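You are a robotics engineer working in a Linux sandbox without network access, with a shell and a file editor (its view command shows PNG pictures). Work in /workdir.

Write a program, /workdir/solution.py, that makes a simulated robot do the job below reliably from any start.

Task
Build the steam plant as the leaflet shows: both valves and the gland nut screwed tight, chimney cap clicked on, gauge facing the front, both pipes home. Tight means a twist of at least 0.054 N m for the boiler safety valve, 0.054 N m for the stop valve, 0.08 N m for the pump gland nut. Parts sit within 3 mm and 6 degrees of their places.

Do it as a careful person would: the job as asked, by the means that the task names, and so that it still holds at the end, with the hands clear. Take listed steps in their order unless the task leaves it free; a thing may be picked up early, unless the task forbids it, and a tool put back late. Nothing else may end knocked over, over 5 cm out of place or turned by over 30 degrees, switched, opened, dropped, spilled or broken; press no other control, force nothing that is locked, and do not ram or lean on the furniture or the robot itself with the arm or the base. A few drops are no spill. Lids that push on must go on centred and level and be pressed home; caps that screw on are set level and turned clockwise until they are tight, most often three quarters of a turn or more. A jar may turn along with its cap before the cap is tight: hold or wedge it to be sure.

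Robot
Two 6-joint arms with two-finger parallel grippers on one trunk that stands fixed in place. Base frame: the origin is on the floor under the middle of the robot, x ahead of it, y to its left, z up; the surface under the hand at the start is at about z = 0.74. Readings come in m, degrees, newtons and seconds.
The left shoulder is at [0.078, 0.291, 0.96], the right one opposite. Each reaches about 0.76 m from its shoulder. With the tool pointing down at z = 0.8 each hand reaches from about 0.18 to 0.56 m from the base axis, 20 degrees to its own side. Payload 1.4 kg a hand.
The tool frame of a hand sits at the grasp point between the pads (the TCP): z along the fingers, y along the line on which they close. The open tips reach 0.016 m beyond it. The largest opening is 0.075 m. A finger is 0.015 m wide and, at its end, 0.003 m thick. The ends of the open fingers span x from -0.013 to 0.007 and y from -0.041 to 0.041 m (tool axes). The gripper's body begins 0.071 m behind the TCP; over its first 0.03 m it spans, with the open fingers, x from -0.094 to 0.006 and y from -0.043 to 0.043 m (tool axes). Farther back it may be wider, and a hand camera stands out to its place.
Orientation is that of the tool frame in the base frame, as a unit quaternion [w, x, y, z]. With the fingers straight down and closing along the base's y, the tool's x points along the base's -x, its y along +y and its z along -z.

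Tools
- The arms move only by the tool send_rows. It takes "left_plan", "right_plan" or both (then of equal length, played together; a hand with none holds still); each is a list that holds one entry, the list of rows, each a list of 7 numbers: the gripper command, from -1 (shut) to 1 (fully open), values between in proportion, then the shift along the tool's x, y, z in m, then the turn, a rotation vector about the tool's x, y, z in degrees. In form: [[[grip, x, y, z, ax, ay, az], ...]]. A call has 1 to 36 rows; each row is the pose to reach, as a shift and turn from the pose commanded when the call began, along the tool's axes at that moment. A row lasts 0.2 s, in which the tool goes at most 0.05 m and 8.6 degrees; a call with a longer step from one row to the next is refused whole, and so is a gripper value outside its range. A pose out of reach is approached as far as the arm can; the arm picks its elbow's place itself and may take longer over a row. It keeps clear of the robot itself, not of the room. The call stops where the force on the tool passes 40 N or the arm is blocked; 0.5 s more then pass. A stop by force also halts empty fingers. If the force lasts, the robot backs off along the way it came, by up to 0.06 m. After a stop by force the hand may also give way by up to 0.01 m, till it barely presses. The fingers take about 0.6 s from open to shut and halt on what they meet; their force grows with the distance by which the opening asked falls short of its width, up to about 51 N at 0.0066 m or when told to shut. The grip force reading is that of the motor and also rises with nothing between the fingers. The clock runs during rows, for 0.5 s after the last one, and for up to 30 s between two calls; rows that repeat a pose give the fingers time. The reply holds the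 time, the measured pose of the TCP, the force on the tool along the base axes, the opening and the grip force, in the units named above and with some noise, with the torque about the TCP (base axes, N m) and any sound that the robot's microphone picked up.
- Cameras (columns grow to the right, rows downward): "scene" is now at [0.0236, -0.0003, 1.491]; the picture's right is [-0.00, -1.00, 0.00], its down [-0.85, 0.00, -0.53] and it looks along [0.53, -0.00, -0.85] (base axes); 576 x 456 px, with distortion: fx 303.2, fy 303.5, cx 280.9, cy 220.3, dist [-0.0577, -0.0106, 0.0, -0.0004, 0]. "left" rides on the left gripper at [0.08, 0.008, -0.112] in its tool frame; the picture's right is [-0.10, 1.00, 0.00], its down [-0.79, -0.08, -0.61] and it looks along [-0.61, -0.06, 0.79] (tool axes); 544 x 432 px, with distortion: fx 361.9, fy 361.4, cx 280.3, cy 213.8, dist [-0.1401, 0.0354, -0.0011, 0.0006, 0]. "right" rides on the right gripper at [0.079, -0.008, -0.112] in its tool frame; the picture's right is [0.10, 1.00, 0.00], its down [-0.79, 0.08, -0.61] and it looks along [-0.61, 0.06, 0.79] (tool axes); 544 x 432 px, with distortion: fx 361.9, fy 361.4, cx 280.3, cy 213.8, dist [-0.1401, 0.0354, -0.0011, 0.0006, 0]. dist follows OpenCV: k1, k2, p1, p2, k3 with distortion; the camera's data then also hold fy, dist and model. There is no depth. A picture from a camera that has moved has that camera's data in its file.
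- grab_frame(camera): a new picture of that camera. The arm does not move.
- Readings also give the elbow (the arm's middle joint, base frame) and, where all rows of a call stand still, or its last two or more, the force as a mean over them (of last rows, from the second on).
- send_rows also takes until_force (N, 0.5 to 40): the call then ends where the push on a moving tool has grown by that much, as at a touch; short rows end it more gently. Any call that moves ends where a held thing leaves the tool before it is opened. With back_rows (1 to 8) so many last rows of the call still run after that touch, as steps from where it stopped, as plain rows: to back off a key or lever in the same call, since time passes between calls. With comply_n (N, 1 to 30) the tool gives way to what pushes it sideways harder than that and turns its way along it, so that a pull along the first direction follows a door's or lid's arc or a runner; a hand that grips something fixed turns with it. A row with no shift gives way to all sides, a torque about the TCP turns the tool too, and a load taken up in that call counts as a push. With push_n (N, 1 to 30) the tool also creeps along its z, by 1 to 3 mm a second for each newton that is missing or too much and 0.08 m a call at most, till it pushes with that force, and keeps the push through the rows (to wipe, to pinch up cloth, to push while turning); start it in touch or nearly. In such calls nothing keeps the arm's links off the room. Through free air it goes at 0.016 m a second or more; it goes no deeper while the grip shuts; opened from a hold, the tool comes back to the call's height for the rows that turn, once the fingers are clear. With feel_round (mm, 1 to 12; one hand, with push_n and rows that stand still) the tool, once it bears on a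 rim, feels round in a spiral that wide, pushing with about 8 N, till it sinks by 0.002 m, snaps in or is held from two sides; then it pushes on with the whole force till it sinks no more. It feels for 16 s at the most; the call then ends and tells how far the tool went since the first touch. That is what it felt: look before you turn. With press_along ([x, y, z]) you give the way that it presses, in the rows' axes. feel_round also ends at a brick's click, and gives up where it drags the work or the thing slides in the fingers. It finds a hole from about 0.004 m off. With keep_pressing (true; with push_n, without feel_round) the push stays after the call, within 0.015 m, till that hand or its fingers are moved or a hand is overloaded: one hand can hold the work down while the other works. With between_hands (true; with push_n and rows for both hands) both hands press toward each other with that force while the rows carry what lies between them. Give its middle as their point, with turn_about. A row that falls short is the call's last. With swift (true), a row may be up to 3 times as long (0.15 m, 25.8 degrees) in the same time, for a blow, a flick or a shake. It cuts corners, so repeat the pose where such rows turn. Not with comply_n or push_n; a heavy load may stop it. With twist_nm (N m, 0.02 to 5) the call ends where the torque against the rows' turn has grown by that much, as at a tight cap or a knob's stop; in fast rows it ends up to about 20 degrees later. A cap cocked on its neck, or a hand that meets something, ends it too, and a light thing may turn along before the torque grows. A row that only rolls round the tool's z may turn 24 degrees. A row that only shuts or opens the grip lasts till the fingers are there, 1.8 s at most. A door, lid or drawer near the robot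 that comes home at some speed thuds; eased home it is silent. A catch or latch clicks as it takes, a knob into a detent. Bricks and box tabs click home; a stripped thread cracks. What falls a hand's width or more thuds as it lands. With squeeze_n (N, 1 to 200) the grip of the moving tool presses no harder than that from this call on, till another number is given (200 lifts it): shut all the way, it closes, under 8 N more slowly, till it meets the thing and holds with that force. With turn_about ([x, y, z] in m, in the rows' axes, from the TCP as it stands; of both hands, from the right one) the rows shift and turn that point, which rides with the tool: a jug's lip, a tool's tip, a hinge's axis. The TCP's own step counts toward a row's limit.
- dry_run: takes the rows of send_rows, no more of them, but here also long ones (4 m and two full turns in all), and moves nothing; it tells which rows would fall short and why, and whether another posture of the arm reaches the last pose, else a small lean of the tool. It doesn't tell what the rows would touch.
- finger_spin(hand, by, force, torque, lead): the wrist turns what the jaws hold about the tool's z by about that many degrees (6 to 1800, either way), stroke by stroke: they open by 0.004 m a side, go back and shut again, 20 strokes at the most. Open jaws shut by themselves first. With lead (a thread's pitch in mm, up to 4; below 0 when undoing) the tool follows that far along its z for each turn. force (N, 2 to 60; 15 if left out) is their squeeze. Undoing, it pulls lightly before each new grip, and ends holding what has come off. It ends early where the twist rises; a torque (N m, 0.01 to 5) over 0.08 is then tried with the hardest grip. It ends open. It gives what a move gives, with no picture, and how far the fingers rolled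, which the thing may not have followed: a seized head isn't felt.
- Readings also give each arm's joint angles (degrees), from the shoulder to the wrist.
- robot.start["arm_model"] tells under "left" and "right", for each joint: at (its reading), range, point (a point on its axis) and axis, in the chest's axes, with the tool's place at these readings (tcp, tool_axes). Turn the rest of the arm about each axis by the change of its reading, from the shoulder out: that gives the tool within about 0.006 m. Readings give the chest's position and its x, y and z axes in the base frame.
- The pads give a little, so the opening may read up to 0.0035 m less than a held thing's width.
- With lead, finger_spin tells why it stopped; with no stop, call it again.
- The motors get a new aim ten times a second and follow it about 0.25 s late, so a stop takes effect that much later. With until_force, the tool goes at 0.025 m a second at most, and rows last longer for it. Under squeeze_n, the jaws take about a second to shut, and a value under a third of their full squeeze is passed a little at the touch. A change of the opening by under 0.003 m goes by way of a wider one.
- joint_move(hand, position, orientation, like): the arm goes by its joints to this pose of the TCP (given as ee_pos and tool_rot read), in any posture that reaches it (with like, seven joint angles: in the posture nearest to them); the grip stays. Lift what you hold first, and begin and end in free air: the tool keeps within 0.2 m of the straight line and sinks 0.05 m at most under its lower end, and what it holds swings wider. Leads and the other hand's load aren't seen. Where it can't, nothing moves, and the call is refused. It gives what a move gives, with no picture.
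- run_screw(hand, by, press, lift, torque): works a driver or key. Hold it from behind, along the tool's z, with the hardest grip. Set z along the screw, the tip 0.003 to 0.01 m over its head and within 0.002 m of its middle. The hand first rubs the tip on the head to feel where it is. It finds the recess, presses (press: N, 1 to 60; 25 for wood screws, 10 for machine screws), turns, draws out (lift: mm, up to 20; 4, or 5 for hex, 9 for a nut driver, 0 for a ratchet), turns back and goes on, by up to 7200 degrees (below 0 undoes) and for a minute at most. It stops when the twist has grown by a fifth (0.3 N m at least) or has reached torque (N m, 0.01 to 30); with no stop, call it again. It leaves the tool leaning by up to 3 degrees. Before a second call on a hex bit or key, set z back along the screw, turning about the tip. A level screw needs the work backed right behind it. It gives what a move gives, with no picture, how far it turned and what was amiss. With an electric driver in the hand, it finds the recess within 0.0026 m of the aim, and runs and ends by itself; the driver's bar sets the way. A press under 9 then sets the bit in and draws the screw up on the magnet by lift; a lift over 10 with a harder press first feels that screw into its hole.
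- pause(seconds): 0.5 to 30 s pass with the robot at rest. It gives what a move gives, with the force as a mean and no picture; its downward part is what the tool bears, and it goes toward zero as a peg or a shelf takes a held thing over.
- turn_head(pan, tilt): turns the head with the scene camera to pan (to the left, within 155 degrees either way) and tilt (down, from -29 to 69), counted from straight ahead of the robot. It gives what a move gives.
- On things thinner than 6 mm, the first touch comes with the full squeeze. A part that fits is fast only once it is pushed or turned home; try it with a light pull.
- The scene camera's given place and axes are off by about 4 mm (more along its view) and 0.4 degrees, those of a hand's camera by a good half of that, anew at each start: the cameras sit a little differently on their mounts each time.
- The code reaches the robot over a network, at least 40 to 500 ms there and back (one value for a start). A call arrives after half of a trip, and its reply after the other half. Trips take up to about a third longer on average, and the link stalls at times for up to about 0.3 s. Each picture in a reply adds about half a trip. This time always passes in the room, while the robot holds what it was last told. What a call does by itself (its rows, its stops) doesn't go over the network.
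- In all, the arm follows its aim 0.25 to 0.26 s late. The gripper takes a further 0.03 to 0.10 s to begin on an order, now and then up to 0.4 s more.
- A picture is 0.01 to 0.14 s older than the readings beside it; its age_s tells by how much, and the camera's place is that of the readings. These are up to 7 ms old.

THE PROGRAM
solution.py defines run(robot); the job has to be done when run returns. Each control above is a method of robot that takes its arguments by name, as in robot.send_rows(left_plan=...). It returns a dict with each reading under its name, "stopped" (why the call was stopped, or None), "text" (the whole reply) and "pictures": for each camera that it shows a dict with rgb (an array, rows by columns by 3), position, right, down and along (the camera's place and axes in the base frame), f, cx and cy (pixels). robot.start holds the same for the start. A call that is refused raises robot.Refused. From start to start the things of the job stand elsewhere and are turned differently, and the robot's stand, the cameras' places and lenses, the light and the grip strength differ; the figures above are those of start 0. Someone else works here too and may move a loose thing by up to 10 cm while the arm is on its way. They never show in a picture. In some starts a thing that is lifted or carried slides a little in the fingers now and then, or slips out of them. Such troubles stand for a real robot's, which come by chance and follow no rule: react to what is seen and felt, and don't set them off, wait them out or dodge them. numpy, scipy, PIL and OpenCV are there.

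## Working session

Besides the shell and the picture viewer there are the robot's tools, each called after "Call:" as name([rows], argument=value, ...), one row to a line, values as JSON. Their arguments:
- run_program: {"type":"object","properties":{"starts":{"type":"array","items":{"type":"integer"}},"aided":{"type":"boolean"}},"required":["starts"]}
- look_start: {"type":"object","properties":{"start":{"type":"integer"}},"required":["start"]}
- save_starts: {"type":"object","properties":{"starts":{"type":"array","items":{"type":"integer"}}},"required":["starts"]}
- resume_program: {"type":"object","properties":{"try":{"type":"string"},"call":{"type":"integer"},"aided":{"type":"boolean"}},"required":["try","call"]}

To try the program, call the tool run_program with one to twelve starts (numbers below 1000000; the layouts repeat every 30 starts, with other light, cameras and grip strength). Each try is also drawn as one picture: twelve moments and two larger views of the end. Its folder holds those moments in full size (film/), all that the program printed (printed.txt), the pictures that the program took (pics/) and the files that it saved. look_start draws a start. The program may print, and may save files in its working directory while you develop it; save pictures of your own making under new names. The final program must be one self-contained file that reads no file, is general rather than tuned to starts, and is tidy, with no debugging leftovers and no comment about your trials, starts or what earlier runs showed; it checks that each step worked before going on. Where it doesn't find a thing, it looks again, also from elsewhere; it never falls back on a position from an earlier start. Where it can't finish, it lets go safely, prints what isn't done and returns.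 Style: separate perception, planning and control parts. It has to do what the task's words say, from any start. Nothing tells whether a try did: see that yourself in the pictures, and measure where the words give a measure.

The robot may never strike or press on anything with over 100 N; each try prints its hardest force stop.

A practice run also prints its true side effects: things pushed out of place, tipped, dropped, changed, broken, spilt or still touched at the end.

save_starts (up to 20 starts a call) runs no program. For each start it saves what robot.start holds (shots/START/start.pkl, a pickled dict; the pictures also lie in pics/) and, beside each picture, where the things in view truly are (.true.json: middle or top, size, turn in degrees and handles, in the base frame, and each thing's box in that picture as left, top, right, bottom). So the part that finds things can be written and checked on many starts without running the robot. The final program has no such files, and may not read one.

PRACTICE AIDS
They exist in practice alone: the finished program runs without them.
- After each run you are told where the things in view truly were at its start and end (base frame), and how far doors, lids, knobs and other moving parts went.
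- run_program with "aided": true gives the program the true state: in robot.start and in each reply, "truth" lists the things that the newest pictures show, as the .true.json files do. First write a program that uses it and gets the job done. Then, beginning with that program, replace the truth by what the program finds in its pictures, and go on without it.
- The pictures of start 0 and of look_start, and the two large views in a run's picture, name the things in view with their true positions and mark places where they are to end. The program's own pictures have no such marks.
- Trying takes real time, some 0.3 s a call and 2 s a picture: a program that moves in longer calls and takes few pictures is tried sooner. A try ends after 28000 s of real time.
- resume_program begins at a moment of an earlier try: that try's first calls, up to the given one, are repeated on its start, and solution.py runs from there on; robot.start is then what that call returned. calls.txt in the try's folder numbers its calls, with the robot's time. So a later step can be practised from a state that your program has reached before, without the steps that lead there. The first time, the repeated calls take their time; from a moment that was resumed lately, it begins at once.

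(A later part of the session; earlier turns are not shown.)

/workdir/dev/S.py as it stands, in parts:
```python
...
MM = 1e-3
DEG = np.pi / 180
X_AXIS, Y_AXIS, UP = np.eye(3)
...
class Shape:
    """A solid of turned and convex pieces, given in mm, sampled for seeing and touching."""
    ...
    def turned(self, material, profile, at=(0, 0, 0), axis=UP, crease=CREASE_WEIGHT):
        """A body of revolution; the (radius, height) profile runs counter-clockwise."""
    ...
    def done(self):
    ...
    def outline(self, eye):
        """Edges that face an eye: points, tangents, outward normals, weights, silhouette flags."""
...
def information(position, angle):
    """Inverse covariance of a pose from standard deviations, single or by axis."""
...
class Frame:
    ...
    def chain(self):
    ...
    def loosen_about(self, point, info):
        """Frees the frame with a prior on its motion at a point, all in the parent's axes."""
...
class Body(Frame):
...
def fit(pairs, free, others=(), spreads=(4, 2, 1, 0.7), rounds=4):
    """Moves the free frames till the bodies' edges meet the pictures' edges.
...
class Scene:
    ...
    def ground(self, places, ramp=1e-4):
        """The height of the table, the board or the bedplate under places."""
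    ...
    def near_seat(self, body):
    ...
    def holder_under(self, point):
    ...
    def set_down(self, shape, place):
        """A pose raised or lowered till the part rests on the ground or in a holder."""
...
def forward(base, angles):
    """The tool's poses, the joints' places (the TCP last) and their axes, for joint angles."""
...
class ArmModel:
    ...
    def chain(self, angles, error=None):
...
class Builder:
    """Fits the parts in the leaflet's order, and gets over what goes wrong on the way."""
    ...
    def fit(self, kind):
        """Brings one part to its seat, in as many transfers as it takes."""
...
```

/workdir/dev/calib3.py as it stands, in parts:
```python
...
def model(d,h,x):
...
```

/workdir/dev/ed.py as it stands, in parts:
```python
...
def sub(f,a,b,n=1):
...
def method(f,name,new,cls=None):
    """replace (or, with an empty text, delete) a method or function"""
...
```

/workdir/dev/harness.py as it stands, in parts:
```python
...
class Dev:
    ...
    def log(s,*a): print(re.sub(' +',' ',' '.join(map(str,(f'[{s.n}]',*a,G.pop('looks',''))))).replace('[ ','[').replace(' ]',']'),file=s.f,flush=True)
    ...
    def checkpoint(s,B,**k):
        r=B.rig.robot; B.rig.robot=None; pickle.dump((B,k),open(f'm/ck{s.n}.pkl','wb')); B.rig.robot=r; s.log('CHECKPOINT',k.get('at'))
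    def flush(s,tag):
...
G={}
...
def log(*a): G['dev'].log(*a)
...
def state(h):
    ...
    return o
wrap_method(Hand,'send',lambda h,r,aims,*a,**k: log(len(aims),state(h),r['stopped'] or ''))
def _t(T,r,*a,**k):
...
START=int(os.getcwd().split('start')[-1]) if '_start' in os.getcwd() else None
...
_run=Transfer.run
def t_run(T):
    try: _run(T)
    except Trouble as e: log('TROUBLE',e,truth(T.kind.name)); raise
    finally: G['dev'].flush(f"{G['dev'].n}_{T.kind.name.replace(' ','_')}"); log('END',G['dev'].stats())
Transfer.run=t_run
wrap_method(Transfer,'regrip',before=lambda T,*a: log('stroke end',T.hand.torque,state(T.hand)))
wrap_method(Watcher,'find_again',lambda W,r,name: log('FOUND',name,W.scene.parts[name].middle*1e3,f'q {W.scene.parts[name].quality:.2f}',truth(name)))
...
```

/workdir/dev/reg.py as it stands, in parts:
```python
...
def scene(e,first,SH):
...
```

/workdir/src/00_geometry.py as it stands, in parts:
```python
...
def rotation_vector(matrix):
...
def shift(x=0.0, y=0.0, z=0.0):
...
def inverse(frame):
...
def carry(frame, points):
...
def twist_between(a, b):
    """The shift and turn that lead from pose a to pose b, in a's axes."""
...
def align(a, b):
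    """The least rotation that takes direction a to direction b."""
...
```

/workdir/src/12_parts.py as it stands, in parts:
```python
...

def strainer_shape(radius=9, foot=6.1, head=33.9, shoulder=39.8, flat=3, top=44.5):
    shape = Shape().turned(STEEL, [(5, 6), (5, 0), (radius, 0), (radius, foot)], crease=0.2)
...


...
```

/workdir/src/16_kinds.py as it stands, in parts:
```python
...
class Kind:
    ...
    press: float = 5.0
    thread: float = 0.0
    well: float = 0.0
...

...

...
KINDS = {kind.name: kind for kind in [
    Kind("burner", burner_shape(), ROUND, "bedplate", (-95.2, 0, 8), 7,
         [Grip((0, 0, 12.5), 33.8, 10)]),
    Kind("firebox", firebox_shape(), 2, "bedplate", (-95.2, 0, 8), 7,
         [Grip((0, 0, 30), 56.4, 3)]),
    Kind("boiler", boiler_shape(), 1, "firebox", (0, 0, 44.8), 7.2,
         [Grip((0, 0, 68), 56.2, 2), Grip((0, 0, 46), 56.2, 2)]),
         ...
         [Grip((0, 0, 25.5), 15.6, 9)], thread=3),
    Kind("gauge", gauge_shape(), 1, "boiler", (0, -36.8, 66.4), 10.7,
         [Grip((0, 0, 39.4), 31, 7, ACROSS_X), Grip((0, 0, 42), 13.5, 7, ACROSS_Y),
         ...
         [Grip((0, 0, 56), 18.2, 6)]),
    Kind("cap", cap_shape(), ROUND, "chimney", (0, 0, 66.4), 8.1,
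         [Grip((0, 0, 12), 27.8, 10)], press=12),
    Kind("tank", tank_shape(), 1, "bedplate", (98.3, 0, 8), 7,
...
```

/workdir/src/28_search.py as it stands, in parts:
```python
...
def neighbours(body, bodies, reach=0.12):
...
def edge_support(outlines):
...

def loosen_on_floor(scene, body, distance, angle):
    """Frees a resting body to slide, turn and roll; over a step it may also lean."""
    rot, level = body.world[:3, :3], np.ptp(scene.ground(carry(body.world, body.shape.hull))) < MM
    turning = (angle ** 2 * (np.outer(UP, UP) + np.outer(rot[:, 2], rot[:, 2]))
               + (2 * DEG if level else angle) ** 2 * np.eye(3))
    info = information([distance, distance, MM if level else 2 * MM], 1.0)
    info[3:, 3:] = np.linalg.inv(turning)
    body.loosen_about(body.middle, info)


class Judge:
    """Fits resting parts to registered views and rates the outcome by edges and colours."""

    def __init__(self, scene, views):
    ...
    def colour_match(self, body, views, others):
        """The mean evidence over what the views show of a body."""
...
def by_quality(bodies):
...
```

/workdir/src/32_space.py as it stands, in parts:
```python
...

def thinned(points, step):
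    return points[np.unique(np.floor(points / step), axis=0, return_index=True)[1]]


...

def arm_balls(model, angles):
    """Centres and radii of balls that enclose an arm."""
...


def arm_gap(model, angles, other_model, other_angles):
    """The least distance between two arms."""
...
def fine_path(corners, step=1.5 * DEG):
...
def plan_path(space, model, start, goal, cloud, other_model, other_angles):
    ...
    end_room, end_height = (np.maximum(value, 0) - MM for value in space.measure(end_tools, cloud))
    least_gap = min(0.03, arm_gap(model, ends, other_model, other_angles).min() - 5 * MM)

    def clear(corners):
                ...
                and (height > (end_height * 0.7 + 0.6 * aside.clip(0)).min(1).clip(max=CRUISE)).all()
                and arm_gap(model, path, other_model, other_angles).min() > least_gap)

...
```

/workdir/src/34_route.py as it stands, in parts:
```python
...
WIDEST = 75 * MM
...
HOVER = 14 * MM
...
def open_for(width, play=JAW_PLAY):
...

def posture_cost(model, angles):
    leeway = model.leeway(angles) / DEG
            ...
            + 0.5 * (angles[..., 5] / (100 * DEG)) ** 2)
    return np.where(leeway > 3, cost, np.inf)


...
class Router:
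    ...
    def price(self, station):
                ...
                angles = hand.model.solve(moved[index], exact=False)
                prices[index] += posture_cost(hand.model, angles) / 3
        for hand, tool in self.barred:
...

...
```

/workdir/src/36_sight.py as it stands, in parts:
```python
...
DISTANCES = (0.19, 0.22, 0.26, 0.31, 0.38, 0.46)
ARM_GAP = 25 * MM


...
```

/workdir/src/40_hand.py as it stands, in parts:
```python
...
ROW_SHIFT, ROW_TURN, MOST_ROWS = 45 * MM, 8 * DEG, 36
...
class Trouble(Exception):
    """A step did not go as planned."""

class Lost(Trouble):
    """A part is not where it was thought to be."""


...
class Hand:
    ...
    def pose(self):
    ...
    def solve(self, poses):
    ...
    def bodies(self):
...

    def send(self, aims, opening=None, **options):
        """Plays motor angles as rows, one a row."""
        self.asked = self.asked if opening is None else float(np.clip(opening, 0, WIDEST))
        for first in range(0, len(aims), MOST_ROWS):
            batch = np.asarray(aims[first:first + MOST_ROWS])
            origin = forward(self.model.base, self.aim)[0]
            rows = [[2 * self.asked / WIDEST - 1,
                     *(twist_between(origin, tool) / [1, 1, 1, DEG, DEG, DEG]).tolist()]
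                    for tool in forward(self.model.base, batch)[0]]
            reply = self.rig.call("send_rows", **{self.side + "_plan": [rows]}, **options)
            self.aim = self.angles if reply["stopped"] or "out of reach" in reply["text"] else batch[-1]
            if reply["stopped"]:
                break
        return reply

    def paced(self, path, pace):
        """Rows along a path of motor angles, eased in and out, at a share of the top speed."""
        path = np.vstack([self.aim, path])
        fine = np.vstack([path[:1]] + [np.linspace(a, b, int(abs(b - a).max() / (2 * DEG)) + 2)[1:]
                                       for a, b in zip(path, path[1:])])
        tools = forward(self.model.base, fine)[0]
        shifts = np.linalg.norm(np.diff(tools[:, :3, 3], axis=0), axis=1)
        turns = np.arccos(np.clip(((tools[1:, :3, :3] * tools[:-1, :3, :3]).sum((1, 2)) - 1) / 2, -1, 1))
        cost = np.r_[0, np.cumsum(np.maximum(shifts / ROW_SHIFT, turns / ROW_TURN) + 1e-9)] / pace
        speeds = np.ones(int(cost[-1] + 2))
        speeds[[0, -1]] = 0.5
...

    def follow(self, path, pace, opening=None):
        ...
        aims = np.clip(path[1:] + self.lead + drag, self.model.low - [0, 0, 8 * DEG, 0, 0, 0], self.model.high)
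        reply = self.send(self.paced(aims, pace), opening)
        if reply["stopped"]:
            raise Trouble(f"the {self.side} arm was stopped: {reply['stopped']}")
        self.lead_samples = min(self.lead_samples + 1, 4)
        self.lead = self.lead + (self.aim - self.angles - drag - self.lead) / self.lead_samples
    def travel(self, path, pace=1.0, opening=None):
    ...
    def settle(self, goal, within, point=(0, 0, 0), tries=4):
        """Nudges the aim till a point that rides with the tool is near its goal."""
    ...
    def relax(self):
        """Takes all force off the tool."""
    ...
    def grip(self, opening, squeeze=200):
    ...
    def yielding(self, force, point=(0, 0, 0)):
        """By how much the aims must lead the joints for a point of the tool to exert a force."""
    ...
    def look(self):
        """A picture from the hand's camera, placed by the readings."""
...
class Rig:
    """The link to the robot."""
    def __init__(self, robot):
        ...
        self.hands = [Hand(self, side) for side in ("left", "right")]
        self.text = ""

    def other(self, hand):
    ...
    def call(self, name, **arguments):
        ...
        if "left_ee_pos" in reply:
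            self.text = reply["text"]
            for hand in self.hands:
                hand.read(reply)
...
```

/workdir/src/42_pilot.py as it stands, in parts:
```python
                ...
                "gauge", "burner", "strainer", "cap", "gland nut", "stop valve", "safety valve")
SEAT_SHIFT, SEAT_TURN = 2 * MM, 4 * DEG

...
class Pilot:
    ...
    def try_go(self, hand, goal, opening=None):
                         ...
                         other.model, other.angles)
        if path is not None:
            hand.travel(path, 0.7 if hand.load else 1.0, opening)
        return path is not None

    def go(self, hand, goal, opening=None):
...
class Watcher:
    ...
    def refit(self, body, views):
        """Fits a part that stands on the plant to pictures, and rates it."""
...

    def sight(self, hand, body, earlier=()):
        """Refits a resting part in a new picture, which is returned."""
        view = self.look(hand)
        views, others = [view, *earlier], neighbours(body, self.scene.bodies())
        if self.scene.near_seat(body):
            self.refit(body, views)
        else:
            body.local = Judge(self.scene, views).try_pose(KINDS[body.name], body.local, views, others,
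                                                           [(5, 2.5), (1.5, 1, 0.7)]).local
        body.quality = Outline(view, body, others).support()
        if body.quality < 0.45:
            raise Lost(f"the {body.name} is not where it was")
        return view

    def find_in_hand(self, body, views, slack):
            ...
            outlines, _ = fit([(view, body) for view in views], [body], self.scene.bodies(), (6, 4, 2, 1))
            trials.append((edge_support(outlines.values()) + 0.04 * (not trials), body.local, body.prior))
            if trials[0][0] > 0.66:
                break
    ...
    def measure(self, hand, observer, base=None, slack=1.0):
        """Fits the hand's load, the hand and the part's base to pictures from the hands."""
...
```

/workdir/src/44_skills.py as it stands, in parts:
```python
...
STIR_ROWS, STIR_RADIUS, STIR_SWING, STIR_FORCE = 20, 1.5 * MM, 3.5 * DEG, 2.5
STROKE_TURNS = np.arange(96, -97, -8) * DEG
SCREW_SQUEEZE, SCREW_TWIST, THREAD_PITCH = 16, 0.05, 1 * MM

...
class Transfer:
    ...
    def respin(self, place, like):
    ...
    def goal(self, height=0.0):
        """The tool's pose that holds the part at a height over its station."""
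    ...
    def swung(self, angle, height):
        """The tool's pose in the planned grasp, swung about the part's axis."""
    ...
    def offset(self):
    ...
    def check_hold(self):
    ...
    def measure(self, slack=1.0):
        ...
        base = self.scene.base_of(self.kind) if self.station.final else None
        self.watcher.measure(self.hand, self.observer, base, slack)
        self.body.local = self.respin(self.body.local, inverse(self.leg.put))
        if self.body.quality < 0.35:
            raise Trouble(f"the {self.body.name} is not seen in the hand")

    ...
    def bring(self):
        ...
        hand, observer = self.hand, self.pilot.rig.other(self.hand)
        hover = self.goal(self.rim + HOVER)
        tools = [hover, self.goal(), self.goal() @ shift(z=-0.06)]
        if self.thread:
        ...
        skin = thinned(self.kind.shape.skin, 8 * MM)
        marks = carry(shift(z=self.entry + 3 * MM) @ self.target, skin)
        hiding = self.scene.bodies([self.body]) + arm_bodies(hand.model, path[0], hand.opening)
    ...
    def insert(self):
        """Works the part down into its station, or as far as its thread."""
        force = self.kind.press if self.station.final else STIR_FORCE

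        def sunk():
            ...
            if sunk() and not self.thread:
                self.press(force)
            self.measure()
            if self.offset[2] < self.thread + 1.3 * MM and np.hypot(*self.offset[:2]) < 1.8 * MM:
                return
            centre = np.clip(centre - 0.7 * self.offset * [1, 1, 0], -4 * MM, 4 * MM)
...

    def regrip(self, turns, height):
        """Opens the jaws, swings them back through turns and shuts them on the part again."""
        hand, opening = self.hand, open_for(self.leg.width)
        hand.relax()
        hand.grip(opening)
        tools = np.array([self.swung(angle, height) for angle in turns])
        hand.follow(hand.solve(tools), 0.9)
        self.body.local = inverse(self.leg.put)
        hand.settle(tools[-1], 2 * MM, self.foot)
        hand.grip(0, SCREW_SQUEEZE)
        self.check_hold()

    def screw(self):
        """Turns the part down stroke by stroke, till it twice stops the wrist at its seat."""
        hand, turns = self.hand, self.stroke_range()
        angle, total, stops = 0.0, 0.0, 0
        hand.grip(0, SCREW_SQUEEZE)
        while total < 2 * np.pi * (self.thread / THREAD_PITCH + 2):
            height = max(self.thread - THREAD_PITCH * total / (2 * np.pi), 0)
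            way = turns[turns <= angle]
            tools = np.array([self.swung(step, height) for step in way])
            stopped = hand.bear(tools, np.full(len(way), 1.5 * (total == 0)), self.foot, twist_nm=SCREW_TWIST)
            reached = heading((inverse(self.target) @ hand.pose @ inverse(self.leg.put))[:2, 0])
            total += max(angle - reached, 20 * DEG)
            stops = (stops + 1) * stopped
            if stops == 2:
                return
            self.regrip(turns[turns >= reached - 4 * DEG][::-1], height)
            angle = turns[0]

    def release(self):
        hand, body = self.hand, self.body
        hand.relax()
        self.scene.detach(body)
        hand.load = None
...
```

```bash
cd /workdir && dev/lg.sh 020_start69 116 116 400 | sed 's/.*TRUE/TRUE/'; cat > /tmp/e.py <<'EOF'
import sys; sys.path.insert(0,'dev')
from ed import *
method('12_parts.py','strainer_shape','''
def strainer_shape(radius=9, foot=6.1, head=33.9, shoulder=39.8, knob=3, neck=42.5, top=44.5):
    shape = Shape().turned(STEEL, [(5, 6), (5, 0), (radius, 0), (radius, foot)], crease=0.6)
    shape.turned(MESH, [(radius, foot), (radius, head)], crease=0)
    return shape.turned(STEEL, [(radius, head), (radius, shoulder), (knob, neck), (knob, top),
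                                (0, top)], crease=0.6).done()
''')
f='16_kinds.py'
sub(f,'(0, -36.8, 66.4), 10.7','(0, -36.8, 67.4), 9.7'); sub(f,'(0, 0, 44.8), 7.2','(0, 0, 45.1), 6.9'); sub(f,'(0, 0, 66.4), 8.1','(0, 0, 66.9), 7.6')
sub(f,'press=12','press=12, clicks=True'); sub(f,'    thread: float','    clicks: bool = False\n    thread: float')
f='32_space.py'
method(f,'arm_balls','''
def gripper_balls(tools):
    return GRIPPER_BALLS[:, :3] @ np.swapaxes(tools[..., :3, :3], -1, -2) + tools[..., None, :3, 3]


def arm_balls(model, angles):
    """Centres and radii of balls that enclose an arm."""
    tool, places, _ = model.chain(angles)
    links = [places[..., i, :] * (1 - share) + places[..., i + 1, :] * share
             for i in (1, 2) for share in (0.25, 0.5, 0.75, 1)]
    return np.concatenate([np.stack(links, -2), gripper_balls(tool)], -2), np.r_[LINK_RADII, GRIPPER_BALLS[:, 3]]


def stand_gap(model, tools):
    """The least distance between a gripper and the robot's stand: its plate and the arm's column."""
    x, y, z = np.moveaxis(gripper_balls(tools) - model.base[:3, 3], -1, 0)
    plate = np.hypot((x - 0.1).clip(0), (z + 0.098).clip(0))
    column = np.sqrt(x ** 2 + y ** 2 + (z + 0.035).clip(0) ** 2) - 0.085
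    return (np.minimum(plate, column) - GRIPPER_BALLS[:, 3]).min(-1)
''')
sub(f,'''

def thinned(''','''LINK_RADII = np.array([70, 70, 70, 55, 58, 58, 58, 65]) * MM
GRIPPER_BALLS = np.array([(-44, 0, -166, 68), (-44, 0, -125, 45), (-70, 30, -78, 36), (-70, -30, -78, 36),
                          (-15, 30, -78, 42), (-15, -30, -78, 42), (-25, 0, -35, 45), (0, 0, -5, 38),
                          (40, 0, -118, 15), (87, 0, -121, 22)]) * MM
ARM_GAP, STAND_GAP = 20 * MM, 8 * MM


def thinned(''')
sub(f,'''    least_gap = min(0.03, arm_gap(model, ends, other_model, other_angles).min() - 5 * MM)
''','''    least_gap = min(ARM_GAP, arm_gap(model, ends, other_model, other_angles).min() - 5 * MM)
    least_stand_gap = min(STAND_GAP, stand_gap(model, end_tools).min() - 3 * MM)
''')
sub(f,'''                and arm_gap(model, path''','''                and stand_gap(model, tools).min() > least_stand_gap
                and arm_gap(model, path''')
sub('36_sight.py','ARM_GAP = 25 * MM\n','')
sub('36_sight.py','posture_cost(model, angles)','posture_cost(model, angles, tools)')
f='34_route.py'
sub(f,'def posture_cost(model, angles):','def posture_cost(model, angles, tools):')
sub(f,'np.where(leeway > 3, cost','np.where((leeway > 3) & (stand_gap(model, tools) > STAND_GAP), cost')
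sub(f,'posture_cost(hand.model, angles)','posture_cost(hand.model, angles, moved[index])')
f='40_hand.py'
method(f,'send','''
    def send(self, aims, opening=None, **options):
        """Plays motor angles as rows, with further rows between those that lie too far apart."""
        self.asked = self.asked if opening is None else float(np.clip(opening, 0, WIDEST))
        aims = np.vstack([self.aim, aims])
        counts = np.int32(self.row_shares(aims) / 1.05) + 1
        aims = np.vstack([np.linspace(a, b, count + 1)[1:] for a, b, count in zip(aims, aims[1:], counts)])
        for first in range(0, len(aims), MOST_ROWS):
            batch = aims[first:first + MOST_ROWS]
            origin = forward(self.model.base, self.aim)[0]
            rows = [[2 * self.asked / WIDEST - 1,
                     *(twist_between(origin, tool) / [1, 1, 1, DEG, DEG, DEG]).tolist()]
                    for tool in forward(self.model.base, batch)[0]]
            reply = self.rig.call("send_rows", **{self.side + "_plan": [rows]}, **options)
            self.aim = self.angles if reply["stopped"] or "out of reach" in reply["text"] else batch[-1]
            if reply["stopped"] or abs(self.aim - batch[-1]).max() > 3 * DEG:
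                raise Blocked(f"the {self.side} arm fell short: {reply['stopped'] or 'out of reach'}")

    def row_shares(self, path):
        """What share of the longest row each step of a path takes."""
        tools = forward(self.model.base, path)[0]
        shifts = np.linalg.norm(np.diff(tools[:, :3, 3], axis=0), axis=1)
        turns = np.arccos(np.clip(((tools[1:, :3, :3] * tools[:-1, :3, :3]).sum((1, 2)) - 1) / 2, -1, 1))
        return np.maximum(shifts / ROW_SHIFT, turns / ROW_TURN)
''')
method(f,'paced','''
    def paced(self, path, pace):
        """Rows along a path of motor angles, eased in and out, at a share of the top speed."""
        fine = fine_path(np.vstack([self.aim, path]), 2 * DEG)
        cost = np.r_[0, np.cumsum(self.row_shares(fine) + 1e-9)] / pace
        speeds = np.ones(int(cost[-1] + 2))
        speeds[[0, -1]] = 0.5
        marks = np.cumsum(speeds) * cost[-1] / speeds.sum()
        return np.transpose([np.interp(marks, cost, joint) for joint in fine.T])
''')
sub(f,'''        reply = self.send(self.paced(aims, pace), opening)
        if reply["stopped"]:
            raise Trouble(f"the {self.side} arm was stopped: {reply['stopped']}")
''','''        self.send(self.paced(aims, pace), opening)
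''')
method(f,'bear','''
    def bear(self, poses, forces, point):
        """Goes through poses, one a row, with a point of the tool bearing down."""
        self.send(self.solve(poses) + self.lead + np.outer(forces, self.yielding(-UP, point)))
''')
sub(f,'''class Lost(''','''class Blocked(Trouble):
    """An arm did not get where it was sent."""


class Lost(''')
sub(f,'        self.text = ""\n','        self.clicks = 0\n')
sub(f,'            self.text = reply["text"]\n','            self.clicks += any(sound in reply["text"].partition("heard:")[2] for sound in ("snap", "click"))\n')
f='42_pilot.py'
sub(f,'''        if path is not None:
            hand.travel(path, 0.7 if hand.load else 1.0, opening)
        return path is not None
''','''        if path is None:
            return False
        try:
            hand.travel(path, 0.7 if hand.load else 1.0, opening)
        except Blocked:
            return False
        return True
''')
method(f,'sight','''
    def sight(self, hand, body, earlier=()):
        """Refits a resting part in a new picture, which is returned."""
        view = self.look(hand)
        views = [view, *earlier]
        if self.scene.near_seat(body):
            self.refit(body, views)
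        else:
            found = Judge(self.scene, views).follow(body)
            body.local, body.quality = found.local, found.quality
        if body.quality < LEAST_SIGHT:
            raise Lost(f"the {body.name} is not where it was")
        return view
''')
sub(f,'SEAT_SHIFT, SEAT_TURN','LEAST_SIGHT = 0.42\nSEAT_SHIFT, SEAT_TURN')
sub(f,'0.04 * (not trials)','0.14 * (not trials)'); sub(f,'trials[0][0] > 0.66','trials[0][0] > 0.72')
f='28_search.py'
method(f,'loosen_on_floor','''
def loosen_on_floor(scene, body, distance, angle):
    """Rests a body on the ground and frees it to slide, turn and roll; over a step it may also lean."""
    level = np.ptp(scene.ground(carry(body.world, body.shape.hull))) < MM
    upright = level and body.local[2, 2] > np.cos(8 * DEG) and not scene.holder_under(body.local[:3, 3])
    if upright:
        body.local = pose(align(body.local[:3, 2], UP) @ body.local[:3, :3], body.local[:3, 3])
    body.local = scene.set_down(body.shape, body.local)
    axis, lean = body.local[:3, 2], 0.7 * DEG if upright else 2 * DEG if level else angle
    info = information([distance, distance, MM if level else 2 * MM], 1.0)
    info[3:, 3:] = np.linalg.inv(angle ** 2 * (np.outer(UP, UP) + np.outer(axis, axis)) + lean ** 2 * np.eye(3))
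    body.loosen_about(body.middle, info)
''')
method(f,'try_pose','''
    def rate(self, body, outlines, others):
        gap = abs(self.scene.set_down(body.shape, body.local) - body.local)[2, 3]
        colours = self.colour_match(body, [outline.view for outline in outlines], others)
        body.quality = (edge_support(outlines) + 0.15 * colours - 0.02 * max(gap / MM - 2, 0)
                        + 0.04 * np.clip(body.local[2, 2] * 2, -1, 1))

    def try_pose(self, kind, place, views, others, stages, rated=None):
        """Fits a part from a first pose; the body's quality tells how good it looks in the first views."""
        body = Body(kind.name, kind.shape, place)
        for spreads in stages:
            loosen_on_floor(self.scene, body, 6 * MM, 15 * DEG)
            outlines, _ = fit([(view, body) for view in views], [body], others, spreads, rounds=3)
        self.rate(body, list(outlines.values())[:rated], others)
        return body

    def follow(self, body):
        """The part as the first view shows it, at or near the pose that it was last seen in."""
        others, trials = neighbours(body, self.scene.bodies()), []
        for step in np.r_[0, 9 * MM * np.exp(2j * np.pi * np.arange(6) / 6)]:
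            trials.append(self.try_pose(KINDS[body.name], shift(step.real, step.imag) @ body.local,
                                        self.views, others, [(5, 2.5), (1.5, 1, 0.7)], rated=1))
            if trials[0].quality > 0.75:
                break
        best = by_quality(trials)[0]
        return best if best.quality > trials[0].quality + 0.08 else trials[0]
''')
f='44_skills.py'
sub(f,'SCREW_SQUEEZE, SCREW_TWIST, THREAD_PITCH = 16, 0.05, 1 * MM','SCREW_SQUEEZE, THREAD_PITCH, OVERTURN = 14, 1 * MM, 200 * DEG')
sub(f,'''        hover = self.goal(self.rim + HOVER)
''','''        self.body.local = self.respin(self.body.local, inverse(self.leg.put))
        hover = self.goal(self.rim + HOVER)
''')
sub(f,'shift(z=self.entry + 3 * MM) @ self.target, skin','shift(z=self.rim + 3 * MM) @ self.target, skin')
sub(f,'self.watcher.measure(self.hand, self.observer, base, slack)','self.watcher.measure(self.hand, self.observer, base, slack if self.observer else slack / 2)')
sub(f,'''        force = self.kind.press if self.station.final else STIR_FORCE
''','''        force, clicks = self.kind.press if self.station.final else STIR_FORCE, self.pilot.rig.clicks
''')
sub(f,'''                self.press(force)
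            self.measure()''','''                self.press(force)
                if self.station.final and self.kind.clicks and self.pilot.rig.clicks == clicks:
                    self.press(2 * force)
            self.measure()''')
method(f,'regrip','''
    def regrip(self, turns, height):
        """Opens the jaws, swings them back through turns and shuts them on the part again."""
        hand = self.hand
        hand.relax()
        hand.grip(open_for(self.leg.width))
        tools = np.array([self.swung(angle, height) for angle in turns])
        hand.follow(hand.solve(tools), 1.0)
        self.body.local = inverse(self.leg.put)
        hand.settle(tools[-1], 2 * MM, self.foot)
        hand.grip(0, SCREW_SQUEEZE)
        self.check_hold()
''')
method(f,'screw','''
    def screw(self):
        """Turns the part down stroke by stroke and on, so that the jaws slip on it at a set torque."""
        hand, turns = self.hand, self.stroke_range()
        angle, left = 0.0, 2 * np.pi * self.thread / THREAD_PITCH
        force = 1.5
        hand.grip(0, SCREW_SQUEEZE)
        for _ in range(3):
            while left > -OVERTURN:
                if not force:
                    self.regrip(turns[turns >= angle][::-1], max(left, 0) * THREAD_PITCH / (2 * np.pi))
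                    angle = turns[0]
                way = turns[(turns <= angle) & (turns > angle - left - OVERTURN - 30 * DEG)]
                heights = (left + way - angle).clip(0) * THREAD_PITCH / (2 * np.pi)
                hand.bear(np.array(list(map(self.swung, way, heights))), np.full(len(way), force), self.foot)
                left, angle, force = left + way[-1] - angle, way[-1], 0.0
            self.measure(slack=2)
            if self.offset[2] < SCREW_GAP:
                return
            left = 2 * np.pi * min(self.offset[2], self.thread) / THREAD_PITCH
        raise Trouble(f"the {self.body.name} does not screw down")
''')
sub(f,'SCREW_SQUEEZE, THREAD','SCREW_GAP = 0.8 * MM\nSCREW_SQUEEZE, THREAD')
f='/workdir/dev/harness.py'
sub(f,"state(h),r['stopped'] or ''))","state(h)))")
sub(f,"before=lambda T,*a: log('stroke end',T.hand.torque,state(T.hand)))","before=lambda T,*a: log('stroke end',T.hand.torque,'lag',(rotation_vector(forward(T.hand.model.base,T.hand.angles)[0][:3,:3]@forward(T.hand.model.base,T.hand.aim-T.hand.lead)[0][:3,:3].T)/DEG).round(1)))")
sub(f,'''def t_run(T):
''','''def t_run(T):
    if G.get('B'): G['dev'].checkpoint(G['B'],T=T)
''')
sub(f,"; s.log('CHECKPOINT',k.get('at'))","")
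EOF
python3 /tmp/e.py; python3 dev/build.py; cat > solution.py <<'EOF'
import sys; sys.path.insert(0,'/workdir/dev')
from harness import *
@guarded
def run(robot):
    D=Dev(robot); B=Builder(Rig(D)); sc=B.scene; G['scene']=sc; G['B']=B
    names={99:list(KINDS),39:['tank','pump','strainer','gland nut','lid','ram','narrow pipe'],69:['firebox','boiler','pump','wide pipe','safety valve'],12:['pump','ram','tank','lid','narrow pipe']}[START]
    for name in names:
        try: B.fit(KINDS[name])
        except Trouble:
            if any(h.load for h in B.rig.hands): break
EOF
cd dev; python3 routes.py 9 12
```

```text
TRUE [0.47, 0.144, 0.911] yaw 26.0 tilt 1 z [0.896, 0.925]Traceback (most recent call last):
  File "/workdir/dev/routes.py", line 9, in <module>
    leg=R.first_leg(b)
  File "/workdir/dev/S.py", line 1989, in first_leg
    stations = [self.origin(body, space)] + self.seats()
                ~~~~~~~~~~~^^^^^^^^^^^^^
  File "/workdir/dev/S.py", line 1973, in origin
    holder = next((hand for hand in self.hands if hand.load is body), None)
  File "/workdir/dev/S.py", line 1973, in <genexpr>
    holder = next((hand for hand in self.hands if hand.load is body), None)
                                                  ^^^^^^^^^
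AttributeError: 'types.SimpleNamespace' object has no attribute 'load'
```

Call:
run_program(starts=[39,69], aided=true)

```text
start 39: the program ran to its end; ended at 1378 s after 785 calls; force stops 0; side effects: none; picture: runs/022_start39/film.png
truly, at the start (base frame, m): gas burner middle [0.373, -0.049, 0.758], turned -176.0 degrees; firebox middle [0.291, 0.359, 0.775], turned -121.0 degrees; upright boiler middle [0.482, 0.337, 0.799], turned 88.0 degrees; tall chimney middle [0.54, 0.27, 0.786], turned -95.0 degrees; small boiler gauge middle [0.335, 0.135, 0.779], turned -90.0 degrees; feed pump middle [0.379, -0.414, 0.776], turned -129.0 degrees; pump ram middle [0.291, -0.006, 0.755], turned -52.0 degrees; copper feed tank middle [0.419, -0.211, 0.78], turned 3.0 degrees; water strainer middle [0.408, -0.339, 0.762], turned 23.0 degrees; feed tank lid middle [0.266, -0.226, 0.758], turned 49.0 degrees; wide copper pipe middle [0.335, 0.055, 0.782], turned -90.0 degrees; narrow copper pipe middle [0.335, -0.04, 0.776], turned -90.0 degrees; boiler safety valve middle [0.405, 0.27, 0.767], turned -90.0 degrees; stop valve middle [0.482, 0.251, 0.763], turned 37.0 degrees; copper chimney cap middle [0.335, 0.2, 0.757], turned -90.0 degrees; pump gland nut middle [0.346, -0.121, 0.757], turned 129.0 degrees
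truly, at the end (base frame, m): gas burner middle [0.373, -0.049, 0.758], turned -176.0 degrees; firebox middle [0.291, 0.359, 0.775], turned -121.0 degrees; upright boiler middle [0.483, 0.337, 0.799], turned 88.0 degrees; tall chimney middle [0.54, 0.27, 0.786], turned -95.0 degrees; small boiler gauge middle [0.335, 0.135, 0.779], turned -90.0 degrees; pump ram middle [0.471, 0.06, 0.83], turned 155.0 degrees; wide copper pipe middle [0.335, 0.055, 0.782], turned -90.0 degrees; narrow copper pipe middle [0.335, -0.04, 0.776], turned -90.0 degrees; boiler safety valve middle [0.405, 0.27, 0.767], turned -90.0 degrees; copper chimney cap middle [0.335, 0.2, 0.757], turned -90.0 degrees; steam plant board middle [0.435, 0.07, 0.757], turned -90.0 degrees
tank: the tank has left the jaws
strainer: the strainer does not go in
strainer: the strainer does not go in
strainer: the strainer does not go in
strainer: the strainer does not go in
ram: the left arm fell short: out of reach
ram: no clear path for the right arm
ram: the ram does not go in
ram: there is no way to take the ram to its seat
ram: the ram has left the jaws
ram: the ram has left the jaws
ram: the ram has left the jaws
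ram: the ram has left the jaws
calls 785 pics 268 sim 1378s real 1573s waiting 1459s cpu 117s

start 69: the program ran to its end; ended at 387 s after 212 calls; force stops 0; side effects: none; picture: runs/022_start69/film.png
truly, at the start (base frame, m): gas burner middle [0.373, -0.049, 0.758], turned -176.0 degrees; firebox middle [0.291, 0.359, 0.775], turned -121.0 degrees; upright boiler middle [0.482, 0.337, 0.799], turned 88.0 degrees; tall chimney middle [0.54, 0.27, 0.786], turned -95.0 degrees; small boiler gauge middle [0.335, 0.135, 0.779], turned -90.0 degrees; feed pump middle [0.38, -0.414, 0.776], turned -129.0 degrees; pump ram middle [0.291, -0.006, 0.755], turned -52.0 degrees; copper feed tank middle [0.419, -0.211, 0.78], turned 3.0 degrees; water strainer middle [0.408, -0.339, 0.762], turned 23.0 degrees; feed tank lid middle [0.266, -0.226, 0.758], turned 49.0 degrees; wide copper pipe middle [0.335, 0.055, 0.782], turned -90.0 degrees; narrow copper pipe middle [0.335, -0.04, 0.776], turned -90.0 degrees; boiler safety valve middle [0.405, 0.27, 0.767], turned -90.0 degrees; stop valve middle [0.482, 0.251, 0.763], turned 37.0 degrees; copper chimney cap middle [0.335, 0.2, 0.757], turned -90.0 degrees; pump gland nut middle [0.346, -0.121, 0.757], turned 129.0 degrees
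truly, at the end (base frame, m): gas burner middle [0.373, -0.049, 0.758], turned -176.0 degrees; firebox middle [0.47, 0.165, 0.783], turned -91.0 degrees; upright boiler middle [0.469, 0.157, 0.852], turned -91.0 degrees; tall chimney middle [0.54, 0.27, 0.786], turned -95.0 degrees; small boiler gauge middle [0.335, 0.135, 0.779], turned -90.0 degrees; feed pump middle [0.47, 0.06, 0.793], turned -90.0 degrees; pump ram middle [0.29, -0.005, 0.754], turned -54.0 degrees; copper feed tank middle [0.419, -0.211, 0.78], turned 3.0 degrees; feed tank lid middle [0.265, -0.226, 0.758], turned 49.0 degrees; wide copper pipe middle [0.469, 0.104, 0.84], turned -89.0 degrees; narrow copper pipe middle [0.335, -0.04, 0.776], turned -90.0 degrees; boiler safety valve middle [0.47, 0.185, 0.909], turned -101.0 degrees; stop valve middle [0.482, 0.251, 0.763], turned 37.0 degrees; copper chimney cap middle [0.335, 0.2, 0.757], turned -90.0 degrees; pump gland nut middle [0.346, -0.121, 0.757], turned 129.0 degrees; steam plant board middle [0.435, 0.07, 0.757], turned -90.0 degrees
calls 212 pics 59 sim 386s real 447s waiting 420s cpu 28s
```

```bash
cd /workdir; ls; wc -l src/*.py dev/*.py; cat solution.py
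```

```text
dev
pics
runs
shots
solution.py
src
start0
   127 src/00_geometry.py
   184 src/10_shape.py
   194 src/12_parts.py
    33 src/14_hand_shape.py
   134 src/16_kinds.py
   291 src/20_fit.py
    73 src/24_colour.py
   203 src/26_scene.py
   217 src/28_search.py
   153 src/30_arm.py
   151 src/32_space.py
   243 src/34_route.py
    60 src/36_sight.py
   206 src/40_hand.py
   179 src/42_pilot.py
   253 src/44_skills.py
    72 src/50_job.py
  2786 dev/S.py
     6 dev/build.py
    34 dev/calib.py
    22 dev/calib2.py
    20 dev/calib3.py
    19 dev/calib4.py
    13 dev/cover.py
    19 dev/crops.py
    20 dev/det.py
    73 dev/dl.py
    13 dev/ed.py
     9 dev/fing.py
     6 dev/fing2.py
    21 dev/fing3.py
   100 dev/harness.py
    35 dev/kin.py
    26 dev/label.py
    17 dev/lying.py
     5 dev/mkscenes.py
     7 dev/plot.py
    14 dev/rec.py
    48 dev/reg.py
    26 dev/replay.py
    14 dev/routes.py
    14 dev/show.py
    12 dev/tab.py
    71 dev/tune.py
    25 dev/viz.py
    25 dev/why.py
  6273 total
import sys; sys.path.insert(0,'/workdir/dev')
from harness import *
@guarded
def run(robot):
    D=Dev(robot); B=Builder(Rig(D)); sc=B.scene; G['scene']=sc; G['B']=B
    names={99:list(KINDS),39:['tank','pump','strainer','gland nut','lid','ram','narrow pipe'],69:['firebox','boiler','pump','wide pipe','safety valve'],12:['pump','ram','tank','lid','narrow pipe']}[START]
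    for name in names:
        try: B.fit(KINDS[name])
        except Trouble:
            if any(h.load for h in B.rig.hands): break
```

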